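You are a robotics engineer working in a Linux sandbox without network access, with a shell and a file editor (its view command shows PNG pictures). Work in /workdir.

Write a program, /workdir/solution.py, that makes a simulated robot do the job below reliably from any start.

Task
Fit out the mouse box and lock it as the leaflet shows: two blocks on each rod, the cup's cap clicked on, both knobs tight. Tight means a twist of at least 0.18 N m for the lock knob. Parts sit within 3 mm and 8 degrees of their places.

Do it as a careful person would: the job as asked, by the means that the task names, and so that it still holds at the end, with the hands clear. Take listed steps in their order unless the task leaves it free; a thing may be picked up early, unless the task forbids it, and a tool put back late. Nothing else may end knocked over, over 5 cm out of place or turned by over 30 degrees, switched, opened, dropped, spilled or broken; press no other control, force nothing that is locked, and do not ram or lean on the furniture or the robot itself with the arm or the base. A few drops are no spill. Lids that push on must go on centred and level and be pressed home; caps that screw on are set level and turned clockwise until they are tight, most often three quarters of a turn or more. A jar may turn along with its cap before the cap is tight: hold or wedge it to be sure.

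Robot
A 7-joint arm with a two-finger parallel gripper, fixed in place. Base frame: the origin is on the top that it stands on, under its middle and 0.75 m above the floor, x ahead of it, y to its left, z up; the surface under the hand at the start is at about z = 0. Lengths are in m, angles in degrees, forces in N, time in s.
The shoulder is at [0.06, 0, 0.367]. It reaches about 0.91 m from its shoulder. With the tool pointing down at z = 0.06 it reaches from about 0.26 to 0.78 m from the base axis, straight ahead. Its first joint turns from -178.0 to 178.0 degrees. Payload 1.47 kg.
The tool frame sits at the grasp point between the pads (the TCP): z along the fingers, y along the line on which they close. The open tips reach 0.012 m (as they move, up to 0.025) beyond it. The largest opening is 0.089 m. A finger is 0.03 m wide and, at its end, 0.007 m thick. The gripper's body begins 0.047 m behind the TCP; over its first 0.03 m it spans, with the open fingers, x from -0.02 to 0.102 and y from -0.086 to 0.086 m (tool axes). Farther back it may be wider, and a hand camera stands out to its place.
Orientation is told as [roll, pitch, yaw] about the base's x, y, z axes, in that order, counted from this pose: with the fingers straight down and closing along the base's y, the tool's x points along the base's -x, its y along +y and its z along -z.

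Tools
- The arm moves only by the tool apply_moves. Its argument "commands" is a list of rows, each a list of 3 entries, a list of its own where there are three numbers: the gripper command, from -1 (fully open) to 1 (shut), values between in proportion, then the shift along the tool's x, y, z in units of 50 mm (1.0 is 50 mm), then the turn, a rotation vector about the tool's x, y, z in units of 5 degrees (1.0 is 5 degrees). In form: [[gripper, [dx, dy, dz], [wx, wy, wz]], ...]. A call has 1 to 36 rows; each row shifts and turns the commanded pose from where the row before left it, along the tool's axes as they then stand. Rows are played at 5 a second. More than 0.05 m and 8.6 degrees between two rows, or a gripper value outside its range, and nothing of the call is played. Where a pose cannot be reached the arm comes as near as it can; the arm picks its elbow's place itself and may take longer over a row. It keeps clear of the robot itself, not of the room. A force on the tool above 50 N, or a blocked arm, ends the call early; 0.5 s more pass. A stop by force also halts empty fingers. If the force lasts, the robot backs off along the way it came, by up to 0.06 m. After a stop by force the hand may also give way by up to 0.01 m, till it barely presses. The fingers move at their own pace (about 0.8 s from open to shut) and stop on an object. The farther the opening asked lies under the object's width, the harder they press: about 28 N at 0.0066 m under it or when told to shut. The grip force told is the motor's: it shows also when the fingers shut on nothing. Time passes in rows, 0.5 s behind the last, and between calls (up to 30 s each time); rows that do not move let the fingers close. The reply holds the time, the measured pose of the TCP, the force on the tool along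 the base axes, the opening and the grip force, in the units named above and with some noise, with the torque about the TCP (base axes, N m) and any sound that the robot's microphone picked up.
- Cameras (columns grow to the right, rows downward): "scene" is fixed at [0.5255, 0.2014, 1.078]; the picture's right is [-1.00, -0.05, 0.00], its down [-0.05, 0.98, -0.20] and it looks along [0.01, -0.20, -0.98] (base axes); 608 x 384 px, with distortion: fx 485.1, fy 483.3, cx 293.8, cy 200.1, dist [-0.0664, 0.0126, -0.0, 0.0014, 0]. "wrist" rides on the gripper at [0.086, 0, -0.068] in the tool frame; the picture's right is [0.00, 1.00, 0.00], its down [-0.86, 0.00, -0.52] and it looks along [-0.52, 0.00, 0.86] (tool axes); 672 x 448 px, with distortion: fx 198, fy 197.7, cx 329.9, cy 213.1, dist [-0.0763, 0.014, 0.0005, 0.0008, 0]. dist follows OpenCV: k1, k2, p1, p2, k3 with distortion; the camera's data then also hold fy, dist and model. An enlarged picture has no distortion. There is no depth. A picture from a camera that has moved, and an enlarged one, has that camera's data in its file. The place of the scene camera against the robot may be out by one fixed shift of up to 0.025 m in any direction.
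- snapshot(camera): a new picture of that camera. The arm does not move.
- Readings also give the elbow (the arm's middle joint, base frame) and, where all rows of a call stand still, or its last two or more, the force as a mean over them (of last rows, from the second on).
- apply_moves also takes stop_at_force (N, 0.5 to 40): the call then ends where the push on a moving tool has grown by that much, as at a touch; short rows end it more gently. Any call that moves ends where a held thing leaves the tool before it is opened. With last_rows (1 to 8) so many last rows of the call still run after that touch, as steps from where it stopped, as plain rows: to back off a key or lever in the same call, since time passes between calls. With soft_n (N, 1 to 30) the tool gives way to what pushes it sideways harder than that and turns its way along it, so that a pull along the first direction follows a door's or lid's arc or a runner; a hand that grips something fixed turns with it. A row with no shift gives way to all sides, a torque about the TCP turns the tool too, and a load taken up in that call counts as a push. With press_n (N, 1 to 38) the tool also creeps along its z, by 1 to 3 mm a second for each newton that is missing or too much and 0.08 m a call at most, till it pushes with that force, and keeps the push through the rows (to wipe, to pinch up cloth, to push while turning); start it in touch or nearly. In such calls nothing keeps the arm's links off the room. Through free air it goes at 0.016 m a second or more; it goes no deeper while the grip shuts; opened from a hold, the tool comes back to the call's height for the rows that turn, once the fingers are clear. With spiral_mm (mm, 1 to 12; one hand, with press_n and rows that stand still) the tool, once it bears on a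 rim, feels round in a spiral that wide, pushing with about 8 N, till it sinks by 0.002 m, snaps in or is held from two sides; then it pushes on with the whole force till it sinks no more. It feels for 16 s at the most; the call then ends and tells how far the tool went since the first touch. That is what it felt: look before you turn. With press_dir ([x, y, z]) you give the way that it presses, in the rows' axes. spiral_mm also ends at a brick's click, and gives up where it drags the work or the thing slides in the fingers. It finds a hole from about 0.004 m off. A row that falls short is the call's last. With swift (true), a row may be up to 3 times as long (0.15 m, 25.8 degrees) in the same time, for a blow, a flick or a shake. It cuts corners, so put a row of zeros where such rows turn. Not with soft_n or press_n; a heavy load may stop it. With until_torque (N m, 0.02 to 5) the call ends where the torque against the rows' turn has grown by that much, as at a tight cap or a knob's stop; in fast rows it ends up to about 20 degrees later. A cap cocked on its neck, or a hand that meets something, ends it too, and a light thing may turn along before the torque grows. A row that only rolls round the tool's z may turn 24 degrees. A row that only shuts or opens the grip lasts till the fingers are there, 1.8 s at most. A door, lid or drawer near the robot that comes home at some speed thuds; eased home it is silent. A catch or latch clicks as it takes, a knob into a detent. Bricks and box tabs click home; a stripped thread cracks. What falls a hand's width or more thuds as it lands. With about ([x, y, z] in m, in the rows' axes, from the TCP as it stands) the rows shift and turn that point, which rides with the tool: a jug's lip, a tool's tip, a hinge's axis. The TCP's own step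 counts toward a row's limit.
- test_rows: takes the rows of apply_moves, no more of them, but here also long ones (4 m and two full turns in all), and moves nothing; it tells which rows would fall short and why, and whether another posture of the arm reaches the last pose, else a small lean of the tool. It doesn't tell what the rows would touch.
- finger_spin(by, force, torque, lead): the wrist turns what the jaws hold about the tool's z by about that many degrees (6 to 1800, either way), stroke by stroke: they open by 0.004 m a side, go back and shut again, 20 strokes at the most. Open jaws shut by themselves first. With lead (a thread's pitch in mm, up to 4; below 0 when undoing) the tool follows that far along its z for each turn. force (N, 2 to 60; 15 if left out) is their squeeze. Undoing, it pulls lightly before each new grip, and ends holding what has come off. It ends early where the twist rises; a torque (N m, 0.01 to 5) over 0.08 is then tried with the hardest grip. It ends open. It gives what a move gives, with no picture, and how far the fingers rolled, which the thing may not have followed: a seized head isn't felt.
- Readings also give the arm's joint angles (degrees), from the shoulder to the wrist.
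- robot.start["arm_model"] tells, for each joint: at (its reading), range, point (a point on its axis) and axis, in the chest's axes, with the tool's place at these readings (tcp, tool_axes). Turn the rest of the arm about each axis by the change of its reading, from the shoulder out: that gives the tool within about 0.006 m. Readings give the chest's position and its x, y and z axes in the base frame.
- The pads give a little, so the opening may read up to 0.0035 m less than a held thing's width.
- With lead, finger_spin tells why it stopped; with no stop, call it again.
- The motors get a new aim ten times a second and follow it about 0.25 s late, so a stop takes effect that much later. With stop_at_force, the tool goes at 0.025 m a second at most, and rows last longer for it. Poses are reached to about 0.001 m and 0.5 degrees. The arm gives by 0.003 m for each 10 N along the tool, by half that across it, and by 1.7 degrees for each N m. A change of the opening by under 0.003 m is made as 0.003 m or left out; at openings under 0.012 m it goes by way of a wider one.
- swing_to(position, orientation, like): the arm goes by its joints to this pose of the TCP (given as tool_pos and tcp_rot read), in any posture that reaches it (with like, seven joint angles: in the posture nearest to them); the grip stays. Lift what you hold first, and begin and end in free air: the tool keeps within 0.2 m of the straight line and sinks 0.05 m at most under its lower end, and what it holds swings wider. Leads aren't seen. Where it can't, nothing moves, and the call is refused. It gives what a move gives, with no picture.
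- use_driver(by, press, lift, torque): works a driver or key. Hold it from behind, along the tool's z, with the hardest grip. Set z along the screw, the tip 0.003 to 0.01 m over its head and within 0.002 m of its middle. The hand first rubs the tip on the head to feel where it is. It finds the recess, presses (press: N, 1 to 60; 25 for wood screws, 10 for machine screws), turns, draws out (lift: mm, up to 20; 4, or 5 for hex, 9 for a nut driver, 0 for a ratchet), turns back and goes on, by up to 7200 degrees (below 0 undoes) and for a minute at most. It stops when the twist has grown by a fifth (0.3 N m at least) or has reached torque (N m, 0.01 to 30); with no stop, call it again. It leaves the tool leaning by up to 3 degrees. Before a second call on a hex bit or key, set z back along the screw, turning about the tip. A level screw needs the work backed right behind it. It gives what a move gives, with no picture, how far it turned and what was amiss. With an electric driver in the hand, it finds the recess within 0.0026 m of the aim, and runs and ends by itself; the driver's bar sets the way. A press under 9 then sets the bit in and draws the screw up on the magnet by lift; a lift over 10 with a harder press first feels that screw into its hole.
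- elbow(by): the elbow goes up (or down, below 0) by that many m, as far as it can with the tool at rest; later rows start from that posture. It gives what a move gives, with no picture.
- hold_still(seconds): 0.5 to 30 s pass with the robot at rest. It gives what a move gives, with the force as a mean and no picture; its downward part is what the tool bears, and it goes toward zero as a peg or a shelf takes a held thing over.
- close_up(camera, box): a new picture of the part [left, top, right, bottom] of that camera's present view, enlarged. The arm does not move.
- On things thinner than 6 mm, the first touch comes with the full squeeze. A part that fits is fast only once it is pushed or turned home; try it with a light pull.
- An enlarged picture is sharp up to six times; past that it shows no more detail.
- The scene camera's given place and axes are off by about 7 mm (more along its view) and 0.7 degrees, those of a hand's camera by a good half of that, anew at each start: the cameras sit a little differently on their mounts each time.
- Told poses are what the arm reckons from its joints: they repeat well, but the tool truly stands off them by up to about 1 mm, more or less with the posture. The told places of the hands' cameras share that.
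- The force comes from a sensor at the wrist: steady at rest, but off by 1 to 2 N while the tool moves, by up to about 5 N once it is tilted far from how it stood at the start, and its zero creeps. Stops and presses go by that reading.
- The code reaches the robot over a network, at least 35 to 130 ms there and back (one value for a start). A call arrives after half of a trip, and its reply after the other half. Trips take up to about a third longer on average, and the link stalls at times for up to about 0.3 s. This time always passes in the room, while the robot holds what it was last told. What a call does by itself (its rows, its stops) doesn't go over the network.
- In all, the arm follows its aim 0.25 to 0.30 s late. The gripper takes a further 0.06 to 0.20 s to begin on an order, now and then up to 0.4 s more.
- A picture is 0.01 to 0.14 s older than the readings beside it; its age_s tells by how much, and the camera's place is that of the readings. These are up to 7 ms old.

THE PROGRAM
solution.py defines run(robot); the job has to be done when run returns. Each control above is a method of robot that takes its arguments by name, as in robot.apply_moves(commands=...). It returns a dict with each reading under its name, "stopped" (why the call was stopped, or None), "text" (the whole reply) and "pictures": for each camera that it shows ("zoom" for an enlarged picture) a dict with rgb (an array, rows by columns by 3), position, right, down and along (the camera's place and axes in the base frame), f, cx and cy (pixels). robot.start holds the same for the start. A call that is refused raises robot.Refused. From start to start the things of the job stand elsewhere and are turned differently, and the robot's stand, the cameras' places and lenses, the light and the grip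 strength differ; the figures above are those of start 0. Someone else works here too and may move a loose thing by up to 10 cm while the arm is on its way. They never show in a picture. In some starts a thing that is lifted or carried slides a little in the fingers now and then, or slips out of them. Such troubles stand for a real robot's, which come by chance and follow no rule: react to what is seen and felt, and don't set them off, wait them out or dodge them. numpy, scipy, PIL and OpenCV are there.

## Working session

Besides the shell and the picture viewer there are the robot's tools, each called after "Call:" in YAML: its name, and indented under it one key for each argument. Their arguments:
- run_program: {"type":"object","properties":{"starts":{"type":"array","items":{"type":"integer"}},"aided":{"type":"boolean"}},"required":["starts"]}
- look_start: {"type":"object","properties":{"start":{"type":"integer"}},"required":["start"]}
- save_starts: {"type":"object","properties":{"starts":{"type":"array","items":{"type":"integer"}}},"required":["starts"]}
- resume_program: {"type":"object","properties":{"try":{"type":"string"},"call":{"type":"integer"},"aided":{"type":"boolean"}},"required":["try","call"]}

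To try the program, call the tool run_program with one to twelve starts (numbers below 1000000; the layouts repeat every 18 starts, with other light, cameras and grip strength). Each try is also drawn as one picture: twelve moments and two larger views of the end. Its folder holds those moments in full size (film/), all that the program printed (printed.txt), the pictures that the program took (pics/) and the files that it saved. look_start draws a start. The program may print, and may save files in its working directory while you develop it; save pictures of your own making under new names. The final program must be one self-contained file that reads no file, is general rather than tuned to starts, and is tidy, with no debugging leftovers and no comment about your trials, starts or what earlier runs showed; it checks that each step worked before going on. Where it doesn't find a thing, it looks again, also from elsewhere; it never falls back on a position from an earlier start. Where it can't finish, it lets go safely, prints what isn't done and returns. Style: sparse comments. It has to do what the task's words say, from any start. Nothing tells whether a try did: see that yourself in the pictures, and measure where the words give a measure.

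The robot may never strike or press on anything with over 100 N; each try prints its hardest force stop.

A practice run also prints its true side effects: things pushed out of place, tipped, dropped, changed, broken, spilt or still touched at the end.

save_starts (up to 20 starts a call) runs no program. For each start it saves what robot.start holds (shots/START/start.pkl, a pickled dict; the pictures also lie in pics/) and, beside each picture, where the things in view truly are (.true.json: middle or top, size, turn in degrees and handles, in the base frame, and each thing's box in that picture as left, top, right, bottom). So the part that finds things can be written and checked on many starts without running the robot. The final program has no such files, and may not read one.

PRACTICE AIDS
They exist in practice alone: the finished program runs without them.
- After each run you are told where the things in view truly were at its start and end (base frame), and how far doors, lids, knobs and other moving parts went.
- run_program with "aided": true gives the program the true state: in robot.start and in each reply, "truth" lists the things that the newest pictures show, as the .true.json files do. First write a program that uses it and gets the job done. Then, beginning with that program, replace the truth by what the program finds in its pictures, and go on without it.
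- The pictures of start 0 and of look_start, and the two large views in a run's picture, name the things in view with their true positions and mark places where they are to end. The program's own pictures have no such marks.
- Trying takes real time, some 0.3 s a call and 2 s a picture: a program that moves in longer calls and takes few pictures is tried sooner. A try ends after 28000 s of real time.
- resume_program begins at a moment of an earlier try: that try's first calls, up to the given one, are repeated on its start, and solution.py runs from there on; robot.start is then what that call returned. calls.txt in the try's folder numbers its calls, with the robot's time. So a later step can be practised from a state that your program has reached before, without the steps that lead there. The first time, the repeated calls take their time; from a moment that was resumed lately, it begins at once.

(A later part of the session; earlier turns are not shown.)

```bash
cd /workdir && grep -n "def confirm" -A 48 dev/src/60_job.py
```

```text
582:    def confirm(self, part, pose):
583-        """Checks by sight that a part sits in a pose. More views must speak for that than against it, for a rod two more."""
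584-        arm, kind, at = self.arm, part.kind, pose[:3, 3]
585-        half, anchor, votes = kind.size.max() / 2 + 0.035, self.anchor(part), 0
586-        part.pose, pose = pose, inverse(anchor.pose) @ pose
587-        if arm.tool[2, 3] > 0.125:
588-            arm.grip(FULL_GAP)
589-        in_view = kind is not BAFFLE and apart(arm.tool[:3, 3], at) < 0.06
590-        for direction in (None,) * in_view + self.sight_lines(part):
591-            view = arm.look(at, half) if direction is None else self.view(at, max(0.18, 2 * half), half, direction)
592-            if anchor is self.box and kind not in (LID, KNOB):
593-                self.track_box(view)
594-            part.pose = anchor.pose @ pose
595-            seen = self.refit(part, view, 2) > kind.sure
596-            if kind is ROD:
597-                seen = Search(ROD, [view], self.relief(part), [], at, 0).quality(Body(ROD, part.pose), True) > FOUND
598-            votes += 1 if seen and apart(part.at, apply(anchor.pose, pose[:3, 3])) < 0.003 else -1
599-            if votes > (kind is ROD):
600-                return
601-        self.lose(part, 'is not where it was put')
602-
603-    def fill(self, seat):
604-        loose = self.loose(seat.kind)
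605-        if not loose:
606-            lead = next((body for body in self.doubts if body.kind is seat.kind), seat)
607-            raise Lost(f'no {seat.kind.name} is in sight', seat.kind, lead.at)
608-        self.arm.clicked &= seat.kind is not CAP
609-        part = min(loose, key=lambda part: self.plan(part, seat).cost - 30 * self.on_box(part) + apart(part.at, seat.at))
610-        below = [other for other in self.parts if apart(other.at, seat.at) < 0.012]
611-        if part.kind is BLOCK and self.on_box(part) and [other.kind for other in below] == [ROD]:
612-            self.confirm(below[0], below[0].pose)  # the block may have fallen for want of its rod
613-        self.deliver(self.fetch(part, seat))
614-
615-    def press(self, part, seat, forces):
616-        """Sets the closed fingertips on a part with each of some forces, and notes its height."""
617-        arm = self.arm
618-        below = [other for other in self.parts if apart(other.at, part.at) < 0.01]
619-        tool = self.stand_over(seat.at + part.kind.size[2] / 2 * UP, 0, below)
620-        self.go(moved(tool, 0.04 * UP))
621-        arm.grip(0)
622-        arm.settle(moved(tool, (seat.proud + 0.006) * UP))
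623-        for force in forces:
624-            deepest = tool[:3, 3] - (0.004 + 0.0004 * force) * UP
625-            arm.shift(deepest - arm.tool[:3, 3], 0.002 if force > 5 else 0.001, stop_at_force=force)
626-            proud = arm.tool[2, 3] - tool[2, 3]
627-            arm.shift(0.006 * UP)
628-        arm.shift(0.05 * UP)
629-        part.pose = moved(part.pose, seat.at + proud * UP - part.at)
630-
```

```bash
cd /workdir && cat dev/src/60_job.py
```

```text
# ---------------------------------------------------------------- the job

TILES = np.array([(x, y, 0.01) for i, x in enumerate((0.29, 0.1, -0.1, -0.29)) for y in (-0.03, 0.14)[::(-1) ** i]])
SIGHT = turn(-16 * EY) @ UP  # the line of sight, in the tool frame, that the open fingers leave most room around
HOVER = 0.022
DEAREST = 28  # the highest cost of a carry
FOUND = 0.5  # the least quality of a part that is found again
SNUG, TIGHT = 0.23, 0.33  # N m: the twist that has to be felt on a knob, and that of the last nip
UPRIGHT, SIDEWAYS, UPSIDE_DOWN = (3, 0, 0), (11, 90, 90), (16, 180, 180)  # a detour's cost, the tilt when let go and when at rest
LAYINGS = {BAFFLE: [SIDEWAYS], ROD: [SIDEWAYS], BLOCK: [UPRIGHT, (4.5, 35, 0), SIDEWAYS], LID: [UPRIGHT],
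           **{kind: [UPRIGHT, (4.5, tipped, 0), SIDEWAYS, UPSIDE_DOWN] for kind, tipped in ((CUP, 28), (CAP, 50), (KNOB, 15))}}


@dataclass
class Plan:
    cost: float
    part: Body
    grip: Grip
    seat: Seat
    start: Approach
    goal: Approach

    @property
    def pick(self):
        return self.start.stand(self.grip)


def overlaps(body, others):
    def meets(other):
        distance, widths = apart(body.at, other.at), min(body.kind.size[:2]) + min(other.kind.size[:2])
        beside = distance < 0.3 * widths + 0.003 and abs(body.at[2] - other.at[2]) < 0.01
        return beside or body.kind is other.kind and distance < body.kind.size[0] / 2

    return any(map(meets, others))


def resting_in(body, kind):
    """A body of another kind on the same foot: a holder's part, or a part's holder."""
    foot = body.at - body.axis * body.kind.size[2] / 2
    return Body(kind, rigid(swing(body.axis, UP) @ body.pose[:3, :3], foot + kind.size[2] / 2 * UP))


class Job:
    def __init__(self, robot):
        self.robot, self.arm = robot, Arm(robot)
        self.box, self.bare = Body(BOX, np.eye(4)), None
        self.parts, self.fixtures, self.doubts = [], [], []
        self.held, self.in_hand, self.width = None, None, 0.0
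        self.driven, self.surveyed, self.checked = set(), False, False
        self.just_found, self.lid_rest, self.misses = None, None, []

    # ---- what is known

    def seats(self):
        return [replace(seat, pose=self.box.pose @ seat.pose) for seat in leaflet()]

    def sitter(self, seat):
        return next((part for part in self.parts if part is not self.held and seat.holds(part)), None)

    def loose(self, kind):
        seats = self.seats()
        return [part for part in self.parts if part.kind is kind and not any(seat.holds(part) for seat in seats)]

    def on_box(self, body):
        x, y, z = apply(inverse(self.box.pose), body.at)
        return abs(x) < 0.13 and abs(y) < 0.07 and z > 0.028

    def anchor(self, body):
        """What a body moves with: the box, or the bench."""
        return self.box if self.on_box(body) else Body(BOX, np.eye(4))

    def missed(self, body):
        """The tool's poses in earlier vain tries at a body that lay the same way."""
        return [tool for other, tool in self.misses if other.kind is body.kind and alike(body, other, 0.006, 12)]

    def relief(self, *without):
        bodies = [self.box, *self.fixtures, *self.parts]
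        return self.bare.plus([body.cloud for body in bodies if body not in without and body is not self.held])

    def holders(self, kind):
        """Seats in the empty holders for a kind of part."""
        others = [part for part in self.parts if part is not self.held]
        return [Seat(kind, resting_in(body, kind).pose, body.kind.size[2], body.kind) for body in self.fixtures
                if body.kind is HOLDERS.get(kind) and all(apart(part.at, body.at) > 0.015 for part in others)]

    def free_spot(self, relief):
        """The roomiest place on the board where the hand can also lean aside, and the direction to that side."""
        spots = slab(*(BOARD + np.array([1, -1, 1, -1]) * 0.035), BOARD_TOP, 0.015)
        bare = (relief.heights < BOARD_TOP + MM).astype(np.uint8)
        room = cv2.distanceTransform(bare, cv2.DIST_L2, 5).ravel()[relief.cells(spots)] * MM
        aside, leaning = unit(np.cross(UP, spots - self.arm.base[:3, 3])), np.full(len(spots), 8.0)
        for side in (aside, -aside):
            x, z = unit(side + UP), unit(side - UP)
            tools = np.array([*map(rigid, np.stack([x, np.cross(z, x), z], -1), spots + 0.01 * UP - 0.025 * z)])
            costs = self.arm.strain(tools[:, :3, 3], tools[:, :3, :3]) + crowding(tools, hand_points(0.05)[::5], relief)
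            leaning = np.minimum(leaning, costs)
        best = np.argmax(room.clip(0, 0.08) - 0.008 * leaning - 0.02 * apart(spots, self.box.at))
        return spots[best], aside[best]

    # ---- moving and looking

    def route(self, goal, start=None, in_hand=None):
        """The way to a pose: high with an empty hand, low and slow with a load."""
        start = self.arm.tool if start is None else start
        if in_hand is None:
            points = np.vstack([hand_points(gap)[::5] for gap in (FULL_GAP, 0.045, 0)])
            return self.arm.route(start, goal, self.relief(), points, 0.025, 0.06, 0.04)
        cloud = in_hand.cloud
        points = np.vstack([hand_points(0.04)[::4], in_hand.hull, cloud[::len(cloud) // 400]])
        return self.arm.route(start, goal, self.relief(), points, 0.016, 0.025, 0.02)

    def go(self, goal):
        for last in (self.held, True):
            stopped = self.arm.follow(self.route(goal, in_hand=self.in_hand))
            self.check_hold()
            error = inverse(goal) @ self.arm.tool
            there = not stopped and np.linalg.norm(error[:3, 3]) < 0.005 and np.linalg.norm(turn_vector(error[:3, :3])) < 3
            if there and (last or not self.arm.flipped):
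                return self.arm.raise_elbow()
            if last:
                raise Trouble(f'the arm was stopped: {stopped}' if stopped else 'the arm fell short')
            self.arm.unwind()

    def view(self, point, distance, half, direction=-UP):
        """Takes the empty hand to where the camera sees a point from about a direction, and looks."""
        arm, relief = self.arm, self.relief()
        if arm.flipped:
            arm.unwind()
        angles = grid(span(-40, 40, 8), span(-24, 24, 8), range(0, 360, 15))
        R = Rotation.from_euler('yxz', angles, degrees=True).as_matrix() @ TOOL_DOWN
        at = point - R @ (distance * SIGHT + arm.camera[:3, 3])
        costs = (angle(R @ SIGHT, direction) / 10) ** 2 + (angle(R[..., 2], -UP) / 40) ** 2 + (angles[:, 1] / 20) ** 2
        costs += arm.strain(at, R)
        arm.opening = FULL_GAP
        for _ in range(8):
            i = costs.argmin()
            goal = rigid(R[i], at[i])
            goal = moved(goal, max(0, relief.shortfall(apply(goal, hand_points(FULL_GAP)), 10) + 0.012) * UP)
            if arm.reaches(self.route(goal)):
                self.go(goal)
                return arm.look(point, half)
            costs[(R * R[i]).sum((1, 2)) > 2.8] = np.inf
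        raise Trouble('no viewpoint is in reach')

    def stand_over(self, point, gap, without):
        """The best upright pose with the fingertips at a point."""
        tools = np.array([rigid(turn(yaw * UP) @ TOOL_DOWN, point + tip_reach(gap) * UP) for yaw in range(0, 360, 10)])
        costs = crowding(tools, hand_points(gap), self.relief(*without)).clip(0, 5)
        return tools[np.argmin(costs + self.arm.strain(tools[:, :3, 3], tools[:, :3, :3]))]

    # ---- finding things

    def find_box(self):
        arm, level = self.arm, Relief.level(0)
        arm.base, self.parts, self.fixtures, self.doubts = np.eye(4), [], [], []
        arm.shift(max(0.0, 0.36 - arm.tool[2, 3]) * UP, 0.04)
        height, width = self.robot.start['pictures']['scene']['rgb'].shape[:2]
        guess = spot_box(View(self.robot.close_up(camera='scene', box=[0, 0, width, height])['pictures']['zoom'], arm.base))
        sweep = [turn(bearing * UP) @ EX * 0.55 for bearing in (0, 35, -35, 70, -70)]
        for target in sweep if guess is None else [guess[:3, 3], *sweep]:
            arm.base = np.eye(4)
            at = unit(target) * np.clip(apart(target, 0) - 0.09, 0.35, 0.6) + 0.35 * UP
            arm.follow(arm.route(arm.tool, rigid(arm.rolled(at, -UP, 0), at), level, hand_points(FULL_GAP)[::20], 0, 0.32, 0.04))
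            arm.raise_elbow()
            rough = spot_box(arm.look())
            if rough is not None and self.survey_box(rough):
                return
        raise Missing('the box was not found')

    def survey_box(self, rough):
        """Looks at the box from all round, which also calibrates the camera, and lays the bench frame under it."""
        arm, views = self.arm, []
        arm.base, arm.mount[:], self.box.pose = inverse(rough), np.eye(4), np.eye(4)
        self.bare = Relief.bare(arm.base)
        for roll, lean in ((0, 0), (90, 0), (90, 30), (0, 30), (-90, 30), (-90, 0)):
            at = (0.175 if lean else 0.16) * UP
            self.go(rigid(arm.rolled(at, -UP, roll) @ turn(lean * EY), at))
            views.append(arm.look(0.07 * UP, 0.095 if roll else 0.13))
        for _ in range(3):
            quality = calibrate(self.box, views, self.bare, arm.mount)
        if quality < 0.6:
            return False
        bench = rigid(turn(turn_vector(self.box.pose[:3, :3]) * UP), self.box.at)
        arm.base, self.box.pose = inverse(bench) @ arm.base, inverse(bench) @ self.box.pose
        self.bare = Relief.bare(arm.base)
        self.fixtures = [Body(STUD, self.box.pose @ rigid(at=(s * STUD_X, 0, STUD_TOP - STUD.size[2] / 2))) for s in (1, -1)]
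        return True

    def track_box(self, view):
        """Measures the box in a view, which cancels the arm's own error there; what is on the box moves with it."""
        level = rigid(turn(turn_vector(self.box.pose[:3, :3]) * UP), self.box.at * [1, 1, 0])
        box, relief = Body(BOX, level), self.relief()
        quality = fit(box, [view], relief, (1.5, 1.5, 0.7), (0.1, 0.1, 0.3), (2, 1, 0.6))
        if quality < 0.55:
            box.pose = level
            slide_to_edges(box, [view], relief, (12, 12, 0), 1.5, (-3, 0, 3))
            quality = fit(box, [view], relief, (1.5, 1.5, 0.7), (0.1, 0.1, 1), (2, 1, 0.6))
        if quality < 0.55:
            box.pose = level
            quality = home_in(box, [self.arm.look(held=self.held)], self.bare, (110, 110, 0), range(-30, 31, 3))
        if quality >= 0.55:
            change = box.pose @ inverse(self.box.pose)
            for body in [body for body in self.parts + self.fixtures if self.on_box(body) and body is not self.held] + [self.box]:
                body.pose = change @ body.pose

    def survey(self):
        """Finds the parts that stand on the board, and the holders."""
        views = [self.view(centre, 0.3, 0.14) for centre in TILES]
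        for kind, count in ((LID, 1), (BAFFLE, 2), (BLOCK, 4), (CAP, 1), (KNOB, 2), (CUP, 1), (ROD_HOLDER, 2)):
            leads, doubts, relief = [], [], self.relief()

            def free(at):
                alone = relief.under(at, int(0.4 * min(kind.size[:2]) / MM) + 5 * (not kind.colour)) < BOARD_TOP + MM
                return alone & (bool(kind.colour) | (relief.under(at) > 0))

            for centre, view in zip(TILES, views):
                search = Search(kind, [view], relief, self.parts + self.fixtures, centre, 0.15)
                R, at = search.flat()
                found = search.best(R[free(at)], at[free(at)], True, count + 1)
                leads += [(quality + search.merit(body), quality, body)
                          for quality, body in found if quality > 0.3 and free(body.at)]
            for _, quality, body in sorted(leads, key=lambda lead: -lead[0]):
                if count and len(doubts) < 6 and not overlaps(body, self.parts + self.fixtures + doubts):
                    plain = kind.colour and kind is not BAFFLE and quality > kind.sure + 0.1
                    if plain or self.verify(body) and not overlaps(body, self.parts + self.fixtures):
                        self.note(resting_in(body, ROD) if kind is ROD_HOLDER else body)
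                        count -= 1
                    else:
                        doubts.append(body)
            self.doubts += doubts
        self.surveyed = True

    def verify(self, body):
        """Takes a close, slanting look at something that seemed to be there."""
        half = body.kind.size.max() / 2 + 0.03
        view = self.view(body.top, max(0.18, 2 * half), half, self.sight_lines(body)[0])
        if body.kind is ROD_HOLDER:
            return self.refit(body, view, 3) > 0.4 and self.refit(resting_in(body, ROD), view, 0) > 0.5
        return self.refit(body, view, 15 if body.kind is BAFFLE else 3) > body.kind.sure

    def slant(self, point, heading, lean):
        """A line of sight that leans from the vertical; at heading 0 it runs toward the robot."""
        toward_base = np.degrees(np.arctan2(*(self.arm.base[1::-1, 3] - point[1::-1])))
        return turn((toward_base + heading) * UP) @ turn(-lean * EY) @ -UP

    def open_slants(self, point, headings):
        """Slanting lines of sight near some headings, turned aside where something hides the point."""
        relief, around, slants = self.relief(), disc(*point, 0.0125, 0.005), []
        options = np.array([self.slant(point, heading, 24) for heading in range(0, 360, 15)])
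        costs = np.array([relief.hides(around, point - 0.19 * option).mean() for option in options])
        for heading in headings:
            slants.append(options[np.argmin(costs + angle(options, self.slant(point, heading, 24)) / 110)])
            costs += angle(options, slants[-1]) < 20
        return slants

    def sight_lines(self, body):
        """Two good directions to see a standing body from."""
        if body.kind is not BAFFLE:
            return self.slant(body.at, 0, 15), self.slant(body.at, 120, 15)
        normal = body.pose[:3, 1] * np.sign(body.pose[:3, 1] @ (self.box.at + 0.1 * EY - body.at))
        return -UP - 0.45 * normal, 0.45 * normal - UP

    def note(self, part):
        """Keeps a part in mind, and the holder that it must be standing in."""
        self.parts.append(part)
        if part.kind is LID and part.tilt < 3 and part.at[2] < 0.01:
            self.lid_rest = part.pose
        holders = [body for body in self.fixtures if body.kind is HOLDERS.get(part.kind)]
        standing = part.kind in HOLDERS and part.tilt < 8 and part.at[2] < 0.035
        if standing and len(holders) < 2 and all(apart(part.at, body.at) > 0.015 for body in holders):
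            self.fixtures.append(resting_in(part, HOLDERS[part.kind]))

    def ground(self, point):
        """Where a small part would lie under a point."""
        return np.r_[point[:2], min(self.relief().under(point, 5), FLOOR) + 0.01]

    def inspect(self, lost, point, radius, top, headings):
        """Looks for a part near a point from three more sides; returns the best match's quality and body."""
< truncated lines 280-456 >
...st of it, and its holder has its colour
            if -0.0036 < arm.gap - width < 0.002 and (self.look_in_hand(arm.look(part.at, half, part), False) or screened):
                arm.shift(0.016 * (part.axis if kind in (ROD, BAFFLE) and part.tilt < 35 else UP), 0.005)
                self.check_hold()
                return plan
            self.held, self.in_hand = None, None
            arm.grip(pick.opening)
        arm.follow(line(arm.tool, above, 0.01) + [hover])
        self.misses.append((Body(kind, plan.start.poses[0]), pick.tool))
        self.lose(part, 'was not between the fingers')

    def slid_poses(self, view, axes, thin):
        """Where the held part may have slid to in the fingers, each with how unlikely that is."""
        pose, pads = self.held.pose, apply(view.tool, 0.015 * UP)
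        if thin:
            slides = np.outer(range(-18, 12, 2), way_out(view.tool))
        else:
            slides = grid(range(-12, 13, 4), [0], range(-12, 13, 3)) @ axes.T
            slides = slides[np.linalg.norm(slides, axis=1) < 14.5]
        return ([(0.06 + 0.002 * abs(slide[2]) + 0.008 * apart(slide, 0), moved(pose, slide * MM)) for slide in slides]
                + [(0.28, rigid(turn(by * axes[:, 1]), pads) @ moved(pose, -pads)) for by in (-14, -7, 7, 14)])

    def look_in_hand(self, view, may_have_slid):
        """Measures the held part, which shifts as the fingers close; tells whether it was made out."""
        part, relief, side = self.held, self.relief(), view.tool[:3, 1]
        part.pose = view.tool @ self.in_hand.pose
        if len(contours(part, view, relief)[0]) < 20:
            return True
        thin = self.width < 0.01  # then its size does not tell its distance
        sight = unit(across(part.at - view.eye, side))
        axes, best = np.c_[sight, side, np.cross(sight, side)], (-1, part.pose)
        trials = [(0, part.pose)] + (self.slid_poses(view, axes, thin) if may_have_slid else [])
        for doubt, pose in sorted(trials, key=lambda trial: trial[0]):
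            if best[0] < 0.95 - doubt:
                view.held = Body(part.kind, pose)
                shift = (0.3 if thin else 1.5 if doubt else 0.7, 1, 1)
                tilt = (3, 0.5, 3) if thin and doubt else (0.5, 1, 1.5) if doubt or not may_have_slid else 0.3
                reaches = (3, 2, 1.5, 1, 0.5) if thin and doubt else (2, 1.5, 1, 0.5)
                quality = fit(view.held, [view], relief, axes * shift, view.tool[:3, :3] * tilt, reaches) - doubt
                best = max(best, (quality, view.held.pose), key=lambda result: result[0])
        view.held = part
        if best[0] < 0.65 * part.kind.sure:
            return False
        part.pose, self.in_hand.pose = best[1], inverse(view.tool) @ best[1]
        return True

    def deliver(self, plan):
        """Carries the held part to the plan's seat, sets it in and lets go."""
        arm, part, seat = self.arm, self.held, plan.seat
        place = plan.goal.stand(plan.grip)
        lie = max(plan.goal.poses, key=lambda pose: (pose * (place.tool @ self.in_hand.pose))[:3, :3].sum())
        anchor = self.anchor(seat)
        lie = inverse(anchor.pose) @ lie

        def goal():
            return anchor.pose @ lie @ inverse(self.in_hand.pose)

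        for spiral in (4, 5, 7, 7):
            self.go(moved(goal(), (seat.entry + HOVER) * UP))
            view = arm.look(apply(arm.tool, self.in_hand.at) - 0.01 * UP, part.kind.size.max() / 2 + 0.035, part)
            if not self.look_in_hand(view, True) and seat.entry:
                raise Trouble(f'the {part.kind.name} cannot be made out in the hand')
            if anchor is self.box and part.kind not in (LID, KNOB):
                self.track_box(view)
            if apart(goal()[:3, 3], arm.tool[:3, 3]) < 0.015:
                mouth = self.mouth(seat, view, apply(goal(), self.in_hand.at))
                if self.set_down(seat, moved(goal(), mouth * (seat.guide is not ROD)), mouth * (seat.guide is ROD), spiral):
                    break
                arm.shift(max(0.0, goal()[2, 3] + seat.entry + HOVER - arm.tool[2, 3]) * UP, 0.01)
                self.check_hold()
        else:
            raise Trouble(f'the {part.kind.name} does not go in')
        self.let_go(place.opening)
        if not seat.entry:
            self.lose(part, 'was set down to be gripped anew')
        pose = anchor.pose @ lie
        self.confirm(part, moved(pose, np.clip(part.at[2] - pose[2, 3], 0.5 * seat.proud, 1.5 * seat.proud) * UP))

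    def mouth(self, seat, view, centre):
        """How far the top of the seat's guide lies off the seat's middle."""
        bodies = self.parts + self.fixtures
        guide = next((body for body in bodies if body.kind is seat.guide and apart(body.at, centre) < 0.01), None)
        if guide is None:
            return np.zeros(3)
        if guide.kind in (STUD, CUP, ROD_HOLDER):
            trial = Body(guide.kind, guide.pose)
            if fit(trial, [view], self.relief(guide), (1.5, 1.5, 0.3), 0.1, (2, 1, 0.6)) > 0.5:
                guide.pose = trial.pose
        return (guide.top - centre) * [1, 1, 0]

    def set_down(self, seat, goal, offset, spiral):
        """Lowers the held part by feel, entering with an offset; tells whether it went in."""
        arm, force = self.arm, 5 if seat.kind is ROD else 7
        above, entry, engaged = (moved(goal, offset + (seat.entry + height) * UP) for height in (0.016, 0.003, -0.004))
        deepest = moved(goal, -0.005 * UP)
        arm.settle(above, 0.01)
        self.check_hold()
        arm.follow(line(above, entry, 0.004) + line(entry, engaged, 0.002) + line(engaged, deepest, 0.003), stop_at_force=force)
        allowed = max(seat.proud + 0.0027, 0.35 * seat.entry) if seat.entry else 0.03
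        early, gained, searched = arm.tool[2, 3] - goal[2, 3] - seat.entry, 1.0, False
        for _ in range(7):
            self.check_hold()
            height = arm.tool[2, 3] - goal[2, 3]
            if height <= allowed or searched and gained < 0.7 * MM:
                break
            if gained < 0.7 * MM:
                arm.bear_down([arm.tool] * 3, force + 3, spiral_mm=spiral)
                searched = True
            else:
                arm.shift(-(height + 0.005) * UP, 0.002, stop_at_force=force)
            gained = height - (arm.tool[2, 3] - goal[2, 3])
        if arm.tool[2, 3] - goal[2, 3] <= allowed:
            return True
        if seat.kind is ROD and 0.002 < abs(early) < 0.012:  # the height of the touch tells how far it is from the camera
            sight = unit(self.in_hand.at - arm.camera[:3, 3])
            self.in_hand.pose = moved(self.in_hand.pose, sight * early / max(-arm.tool[2, :3] @ sight, 0.5))
        return False

    def let_go(self, opening):
        arm = self.arm
        self.held.pose = arm.tool @ self.in_hand.pose
        self.held, self.in_hand = None, None
        arm.grip(opening)
        clear = moved(arm.tool, 0.02 * way_out(arm.tool))
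        arm.follow(line(arm.tool, clear, 0.01) + line(clear, moved(clear, 0.035 * UP), 0.02))

    def confirm(self, part, pose):
        """Checks by sight that a part sits in a pose. More views must speak for that than against it, for a rod two more."""
        arm, kind, at = self.arm, part.kind, pose[:3, 3]
        half, anchor, votes = kind.size.max() / 2 + 0.035, self.anchor(part), 0
        part.pose, pose = pose, inverse(anchor.pose) @ pose
        if arm.tool[2, 3] > 0.125:
            arm.grip(FULL_GAP)
        in_view = kind is not BAFFLE and apart(arm.tool[:3, 3], at) < 0.06
        for direction in (None,) * in_view + self.sight_lines(part):
            view = arm.look(at, half) if direction is None else self.view(at, max(0.18, 2 * half), half, direction)
            if anchor is self.box and kind not in (LID, KNOB):
                self.track_box(view)
            part.pose = anchor.pose @ pose
            seen = self.refit(part, view, 2) > kind.sure
            if kind is ROD:
                seen = Search(ROD, [view], self.relief(part), [], at, 0).quality(Body(ROD, part.pose), True) > FOUND
            votes += 1 if seen and apart(part.at, apply(anchor.pose, pose[:3, 3])) < 0.003 else -1
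            if votes > (kind is ROD):
                return
        self.lose(part, 'is not where it was put')

    def fill(self, seat):
        loose = self.loose(seat.kind)
        if not loose:
            lead = next((body for body in self.doubts if body.kind is seat.kind), seat)
            raise Lost(f'no {seat.kind.name} is in sight', seat.kind, lead.at)
        self.arm.clicked &= seat.kind is not CAP
        part = min(loose, key=lambda part: self.plan(part, seat).cost - 30 * self.on_box(part) + apart(part.at, seat.at))
        below = [other for other in self.parts if apart(other.at, seat.at) < 0.012]
        if part.kind is BLOCK and self.on_box(part) and [other.kind for other in below] == [ROD]:
            self.confirm(below[0], below[0].pose)  # the block may have fallen for want of its rod
        self.deliver(self.fetch(part, seat))

    def press(self, part, seat, forces):
        """Sets the closed fingertips on a part with each of some forces, and notes its height."""
        arm = self.arm
        below = [other for other in self.parts if apart(other.at, part.at) < 0.01]
        tool = self.stand_over(seat.at + part.kind.size[2] / 2 * UP, 0, below)
        self.go(moved(tool, 0.04 * UP))
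        arm.grip(0)
        arm.settle(moved(tool, (seat.proud + 0.006) * UP))
        for force in forces:
            deepest = tool[:3, 3] - (0.004 + 0.0004 * force) * UP
            arm.shift(deepest - arm.tool[:3, 3], 0.002 if force > 5 else 0.001, stop_at_force=force)
            proud = arm.tool[2, 3] - tool[2, 3]
            arm.shift(0.006 * UP)
        arm.shift(0.05 * UP)
        part.pose = moved(part.pose, seat.at + proud * UP - part.at)

    def click_on(self, cap, seat):
        self.press(cap, seat, (30, 3))
        self.confirm(cap, cap.pose)
        if not self.arm.clicked and cap.at[2] - seat.at[2] > 0.0005:
            raise Trouble('the cap did not click on')

    def tighten(self, knob, seat):
        arm = self.arm
        tool = self.stand_over(knob.top - 0.01 * UP, KNOB.size[0], [knob])
        arm.opening = KNOB.size[0] + 0.012
        self.go(moved(tool, 0.03 * UP))
        arm.settle(moved(tool, 0.02 * UP))
        arm.shift(-0.02 * UP, 0.004, stop_at_force=8)
        for _ in range(5):
            arm.reading = self.robot.finger_spin(by=1080, force=15, torque=SNUG, lead=1.0)
            if arm.reading['stopped']:
                break
        tight = 'twist' in (arm.reading['stopped'] or '')
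        if tight:
            arm.reading = self.robot.finger_spin(by=40, force=15, torque=TIGHT, lead=1.0)
        arm.grip(KNOB.size[0] + 0.012)
        arm.shift(0.03 * UP)
        self.press(knob, seat, (3,))
        if not tight or knob.at[2] - seat.at[2] > 0.002:
            self.confirm(knob, knob.pose)
            raise Trouble('the knob is not tight')

    def check_inside(self):
        """A last look at what the lid will hide."""
        view = self.view(apply(self.box.pose, 0.06 * UP), 0.2, 0.09)
        self.track_box(view)
        for part in [part for part in self.parts if self.on_box(part) and part.kind in (BAFFLE, BLOCK, CAP)]:
            covered = any(other.kind is BLOCK and apart(other.at, part.at) < 0.01 and other.at[2] > part.at[2]
                          for other in self.parts)
            if not covered and self.refit(Body(part.kind, part.pose), view, 2) < 0.45:
                self.confirm(part, part.pose)
        self.checked = True

    def open_seats(self):
        return [seat for seat in self.seats() if not self.sitter(seat) or seat.proud and self.sitter(seat) not in self.driven]

    def step(self, seat):
        part = self.sitter(seat)
        if self.arm.flipped:
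            self.arm.unwind()
        if not self.surveyed:
            self.find_box()
            self.survey()
        elif part:
            (self.click_on if part.kind is CAP else self.tighten)(part, seat)
            self.driven.add(part)
        elif seat.kind is LID and not self.checked:
            self.check_inside()
        else:
            self.fill(seat)

    def put_down(self):
        """Sets whatever the hand holds in a holder or on a free spot, or failing that on what lies below."""
        part, relief = self.held, self.relief()
        self.checked &= part.kind is not LID
        grip = Grip(inverse(self.in_hand.pose), self.width, 0.0, 0)
        goals = [(detour, stop, Approach(self.arm, part.kind, stop.pose, relief, grip.hand[None, :3, :3], stop.headings))
                 for detour, stop in self.stops(part, relief)]
        detour, stop, goal = min(goals, key=lambda goal: goal[0] + goal[2].stand(grip).cost)
        try:
            if goal.stand(grip).tool is not None:
                return self.deliver(Plan(detour, part, grip, stop, None, goal))
            self.go(moved(self.arm.tool, (stop.at - apply(self.arm.tool, self.in_hand.at)) * [1, 1, 0]))
        except Lost:
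            raise
        except Trouble as trouble:
            print(trouble)
        self.arm.shift(-self.arm.tool[2, 3] * UP, 0.004, stop_at_force=5)
        self.check_hold()
        self.let_go(min(self.width + 0.012, FULL_GAP))
        self.lose(part, 'was put down')

    def recover(self, trouble):
        """Empties the hand and finds what has been lost; tells whether the job can go on."""
        lost = None
        for _ in range(5):
            print(trouble)
            if isinstance(trouble, Missing):
                break
            lost = trouble if isinstance(trouble, Lost) else lost
            try:
                if self.held:
                    self.put_down()
                elif lost:
                    self.hunt(lost)
                return True
            except (Trouble, self.robot.Refused) as another:
                trouble = another
        return False

    def work(self):
        """Takes the leaflet's steps in turn, as long as they make headway."""
        fewest, steps = len(self.seats()) + 1, 0
        while (seats := self.open_seats()) and steps < 14:
            fewest, steps = min(fewest, len(seats)), 1 if len(seats) < fewest else steps + 1
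            try:
                self.step(seats[0])
            except (Trouble, self.robot.Refused) as trouble:
                if not self.recover(trouble):
                    return

    def withdraw(self):
        arm = self.arm
        if self.held:
            arm.shift(-arm.tool[2, 3] * UP, 0.004, stop_at_force=5)
            self.let_go(min(self.width + 0.012, FULL_GAP))
        arm.shift(max(0.0, 0.25 - arm.tool[2, 3]) * UP, 0.03)
        arm.grip(FULL_GAP)


def run(robot):
    job = Job(robot)
    job.work()
    job.withdraw()
    left = [seat.kind.name for seat in job.open_seats()]
    print('Not done: ' + ', '.join(left) if left else 'The box is fitted out and locked.')
```

```bash
cd /workdir && sed -n 278,460p dev/src/60_job.py
```

```text
    def inspect(self, lost, point, radius, top, headings):
        """Looks for a part near a point from three more sides; returns the best match's quality and body."""
        kind, views, relief = lost.kind, [top], self.relief()
        half = radius + kind.size.max() / 2
        for direction in self.open_slants(point, headings):
            with contextlib.suppress(Trouble):
                views.append(self.view(point, max(0.19, 2 * half), half, direction))
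        if len(views) < 3:
            return 0, None
        known = [part for part in self.parts if part.kind is kind]
        seats = [seat for seat in self.seats() + self.holders(kind)
                 if seat.kind is kind and apart(seat.at, point) < half and not self.sitter(seat)]
        found = Search(kind, views, relief, self.parts + self.fixtures, point, radius).anyhow(seats)
        stacked = [Body(kind, seat.pose) for seat in seats if any(apart(part.at, seat.at) < 0.01 for part in known)]
        found += [(fit(body, views, relief, (0.5, 0.5, 0.1), 0.1, (2, 1, 0.6)) - 0.07, body) for body in stacked]
        found = [lead for lead in found if not any(alike(lead[1], part, 0.01, 20) for part in known)]
        return max(found, key=lambda lead: lead[0] + 0.06 * lead[1].axis @ lost.axis, default=(0, None))

    def make_out(self, lost, point, radius, top):
        """The part if it is near a point, else None. A doubtful match gets a closer look from other sides."""
        quality, body = self.inspect(lost, point, radius, top, (-60, 180, 60))
        if abs(quality - FOUND) < 0.11:
            second, other = self.inspect(lost, body.at, 0.025, top, (120, 0, -120))
            if second > FOUND + 0.11:
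                return other
            quality = (quality + second) / 2 if other and apart(other.at, body.at) < 0.01 else 0
        return body if quality > FOUND else None

    def sightings(self, lost, aslant):
        """Yields what looks like a lost part: close by first, then in the box and all over the board."""
        places = [(apply(self.box.pose, side * 0.055 * EX), 0.09, 0.085) for side in (1, -1)]
        places = sorted(places + [(tile, 0.14, 0) for tile in TILES], key=lambda place: apart(place[0], lost.near))
        tried = []
        for centre, radius, closely in [(lost.near, 0.14, 0.06), *places]:
            centre = self.ground(centre)
            direction = self.open_slants(centre, [120])[0] if aslant else -UP
            try:
                top = self.view(centre, np.clip(2.1 * radius, 0.2, 0.36), radius + 0.01, direction)
            except Trouble:
                continue
            found = Search(lost.kind, [top], self.relief(), self.parts + self.fixtures, centre, radius).anyhow()
            leads = [(body.at, 0.045) for quality, body in found if quality > 0.3 and on_board(body.at - 0.02 * EY, 0.045)]
            for point, reach in leads[:3] + [(centre, closely)] * bool(closely):
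                if point is centre or all(apart(point, other) > 0.02 for other in tried):
                    tried.append(point)
                    if body := self.make_out(lost, self.ground(point) if point[2] < 0.06 else point, reach, top):
                        yield body

    def hunt(self, lost):
        """Finds a part that is not where it was. A colourless match that was missed twice is the last resort."""
        for aslant in (False, True):
            doubtful = None
            for body in self.sightings(lost, aslant):
                if body.kind.colour or len(self.missed(body)) < 2:
                    break
                doubtful = doubtful or body
            else:
                body = doubtful
            if body:
                self.just_found = body
                return self.note(body)
        raise Missing(f'the {lost.kind.name} was not found')

    def refit(self, part, view, reach):
        """Corrects a resting part's pose from a view; returns how well it matches."""
        relief = self.relief(part)
        slide_to_edges(part, [view], relief, (reach, reach, 0), 1.2, (-3, 0, 3) if not part.kind.round else (0,))
        sway = {ROD: 1.0, BAFFLE: 0.2}.get(part.kind, 0.1)
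        return fit(part, [view], relief, *(((3, 3, 0.5), (sway, sway, 2)) if part.tilt < 3 else ((1, 1, 0.3), 1)))

    # ---- planning a carry

    def plan(self, part, seat):
        """The cheapest carry to the seat, or else to a place where the part can be gripped anew."""
        relief, (grips, ways) = self.relief(part), grips_of(part.kind)
        start = Approach(self.arm, part.kind, part.pose, relief, ways)
        for tool in self.missed(part):
            start.rule_out(tool, ways)
        best = Plan(DEAREST, part, None, None, start, None)
        for detour, stop in [(0, seat), *self.stops(part, relief)]:
            if detour < best.cost:
                goal = Approach(self.arm, part.kind, stop.pose, relief, ways, stop.headings)
                cost, grip = best_grip(grips, start, goal, best.cost - detour)
                if grip:
                    best = Plan(cost + detour, part, grip, stop, start, goal)
        return best

    def stops(self, part, relief):
        """Other ways for a part to rest off the box, each with the cost of the detour. Set down tipped, it falls upright."""
        kind, held, (spot, aside) = part.kind, part is self.held, self.free_spot(relief)
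        if kind is LID and self.lid_rest is not None:
            return [(3, Seat(LID, self.lid_rest, headings=(0, 180)))] * int(held or apart(self.lid_rest[:3, 3], part.at) > 0.05)
        stops = [(3, holder) for holder in self.holders(kind) if held or apart(holder.at, part.at) > 0.02 or part.tilt > 10]
        for detour, tilt, settled in LAYINGS[kind]:
            R = swing(EY, aside) @ turn(tilt * EX)
            similar = abs(settled - part.tilt) < 20 and (tilt != 90 or abs(part.axis @ aside) > 0.9)
            if held or apart(spot, part.at) > 0.05 or not similar:
                headings = (-15, 0, 15, 165, 180, 195) if tilt == 90 else (0,) if kind.round and not tilt else range(0, 360, 15)
                stops.append((detour, Seat(kind, rigid(R, spot - (kind.hull @ R[2]).min() * UP), headings=headings)))
        return stops

    def reachable(self, plan):
        """Has the arm test a plan, and changes the plan till it passes."""
        grips, ways = grips_of(plan.part.kind)
        for _ in range(8):
            if plan.grip is None:
                break
            pick, place = plan.pick.tool, plan.goal.stand(plan.grip).tool
            there = self.route(pick)
            if self.arm.reaches(there + self.route(place, pick, Body(plan.part.kind, inverse(plan.grip.hand)))):
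                return plan
            if self.arm.reaches(there):
                plan.goal.rule_out(place, ways)
            else:
                plan.start.rule_out(pick, ways)
            plan.grip = best_grip(grips, plan.start, plan.goal, DEAREST)[1]
        if plan.part is self.just_found:
            self.drag(plan.part)
        self.lose(plan.part, 'could not be gripped where it lay')

    def drag(self, part):
        """Slides a part that is hemmed in to a better place, under the closed fingertips."""
        arm = self.arm
        for tool, change in plan_drags(arm, part, self.relief(part))[5 * len(self.missed(part)):][:12]:
            above = moved(tool, 0.06 * UP)
            if arm.reaches(self.route(above) + [tool] + line(tool, change @ tool, 0.02)):
                arm.opening = 0
                self.go(above)
                arm.settle(moved(tool, 0.012 * UP))
                arm.shift(-0.024 * UP, 0.002, stop_at_force=3)
                arm.bear_down([arm.tool] * 3, 3.5)
                arm.bear_down(line(arm.tool, change @ arm.tool, 0.003, 4), 3.5, stop_at_force=12)
                arm.shift(0.07 * UP)
                self.misses.append((Body(part.kind, part.pose), tool))
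                part.pose = change @ part.pose
                return

    # ---- handling

    def check_hold(self):
        if self.held and (self.arm.gap < self.width - 0.0036 or 'left the tool' in (self.arm.reading['stopped'] or '')):
            part, self.held, self.in_hand = self.held, None, None
            self.parts.remove(part)
            raise Lost(f'the {part.kind.name} slipped out', part.kind, self.arm.tool[:3, 3])

    def lose(self, part, why):
        self.parts.remove(part)
        raise Lost(f'the {part.kind.name} {why}', part.kind, part.at, part.axis * (not part.kind.either_way_up))

    def fetch(self, part, seat):
        """Picks a part up; returns the plan that its grip was chosen for."""
        arm, kind, half = self.arm, part.kind, part.kind.size.max() / 2 + 0.02
        plan = self.reachable(self.plan(part, seat))
        for _ in range(0 if part is self.just_found else 3):
            pick, before = plan.pick, part.pose
            arm.opening = max(pick.opening, 0.04)
            self.go(moved(pick.tool, (0.09 if kind is LID else 0.05) * UP))
            if self.refit(part, arm.look(part.at, half), 7) < (kind.sure if part.tilt < 3 else FOUND):
                self.lose(part, 'is not where it was')
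            plan = self.reachable(self.plan(part, seat))
            if np.linalg.norm(part.at - before[:3, 3]) < 0.008 and angle(plan.pick.tool[:3, 2], pick.tool[:3, 2]) < 20:
                break
        pick, width = plan.pick, plan.grip.width
        above = moved(pick.tool, 0.02 * way_out(pick.tool))
        arm.opening = pick.opening
        hover = moved(above, 0.025 * UP)
        if part is self.just_found or np.linalg.norm(turn_vector(hover[:3, :3].T @ arm.tool[:3, :3])) > 12:
            self.go(hover)
        self.just_found = None
        arm.settle(hover)
        arm.follow(line(hover, above, 0.005) + line(above, pick.tool, 0.003), stop_at_force=8)
        short = arm.tool[2, 3] - pick.tool[2, 3]
        if short < 0.003:
            if arm.reading['stopped']:
                arm.shift(0.0012 * UP)
            arm.grip(0)
            self.held, self.width = part, width
            self.in_hand = Body(kind, inverse(arm.tool) @ part.pose)
            screened = kind is ROD and part.tilt < 3  # the fingers hide most of it, and its holder has its colour
            if -0.0036 < arm.gap - width < 0.002 and (self.look_in_hand(arm.look(part.at, half, part), False) or screened):
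                arm.shift(0.016 * (part.axis if kind in (ROD, BAFFLE) and part.tilt < 35 else UP), 0.005)
                self.check_hold()
                return plan
```

```bash
cd /workdir && diff -r dev/src_042 dev/src; ls runs | tail -12; cat dev/build.sh
```

```text
diff -r dev/src_042/30_vision.py dev/src/30_vision.py
338c338
<         if home_in(seen, [view], bare, (20, 20, 20), range(-4, 5, 2)) > 0.4:
---
>         if home_in(seen, [view], bare, (22.5, 22.5, 27.5), range(-4, 5, 2)) > 0.4:
diff -r dev/src_042/60_job.py dev/src/60_job.py
180c180,182
<         if calibrate(self.box, views, self.bare, arm.mount) < 0.6:
---
>         for _ in range(3):
>             quality = calibrate(self.box, views, self.bare, arm.mount)
>         if quality < 0.6:
581c583
<         """Checks by sight that a part sits in a pose."""
---
>         """Checks by sight that a part sits in a pose. More views must speak for that than against it, for a rod two more."""
583c585
<         half, anchor = kind.size.max() / 2 + 0.035, self.anchor(part)
---
>         half, anchor, votes = kind.size.max() / 2 + 0.035, self.anchor(part), 0
587c589,590
<         for direction in (None,) * (kind is not BAFFLE) + self.sight_lines(part):
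---
>         in_view = kind is not BAFFLE and apart(arm.tool[:3, 3], at) < 0.06
>         for direction in (None,) * in_view + self.sight_lines(part):
592c595,599
<             if self.refit(part, view, 2) > kind.sure and apart(part.at, apply(anchor.pose, pose[:3, 3])) < 0.003:
---
>             seen = self.refit(part, view, 2) > kind.sure
>             if kind is ROD:
>                 seen = Search(ROD, [view], self.relief(part), [], at, 0).quality(Body(ROD, part.pose), True) > FOUND
>             votes += 1 if seen and apart(part.at, apply(anchor.pose, pose[:3, 3])) < 0.003 else -1
>             if votes > (kind is ROD):
602a610,612
>         below = [other for other in self.parts if apart(other.at, seat.at) < 0.012]
>         if part.kind is BLOCK and self.on_box(part) and [other.kind for other in below] == [ROD]:
>             self.confirm(below[0], below[0].pose)  # the block may have fallen for want of its rod
042_start106
042_start107
042_start108
042_start109
042_start110
042_start111
043_start106
043_start107
043_start112
043_start113
043_start114
043_start115
#!/bin/bash
cd /workdir; cat dev/src/*.py > dev/lib.py
if [ "$1" = final ]; then cp dev/lib.py solution.py; else cat dev/lib.py dev/trace.py $(for f in "$@"; do echo dev/$f.py; done) > solution.py; fi
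python -c "import ast;ast.parse(open('solution.py').read())"
```

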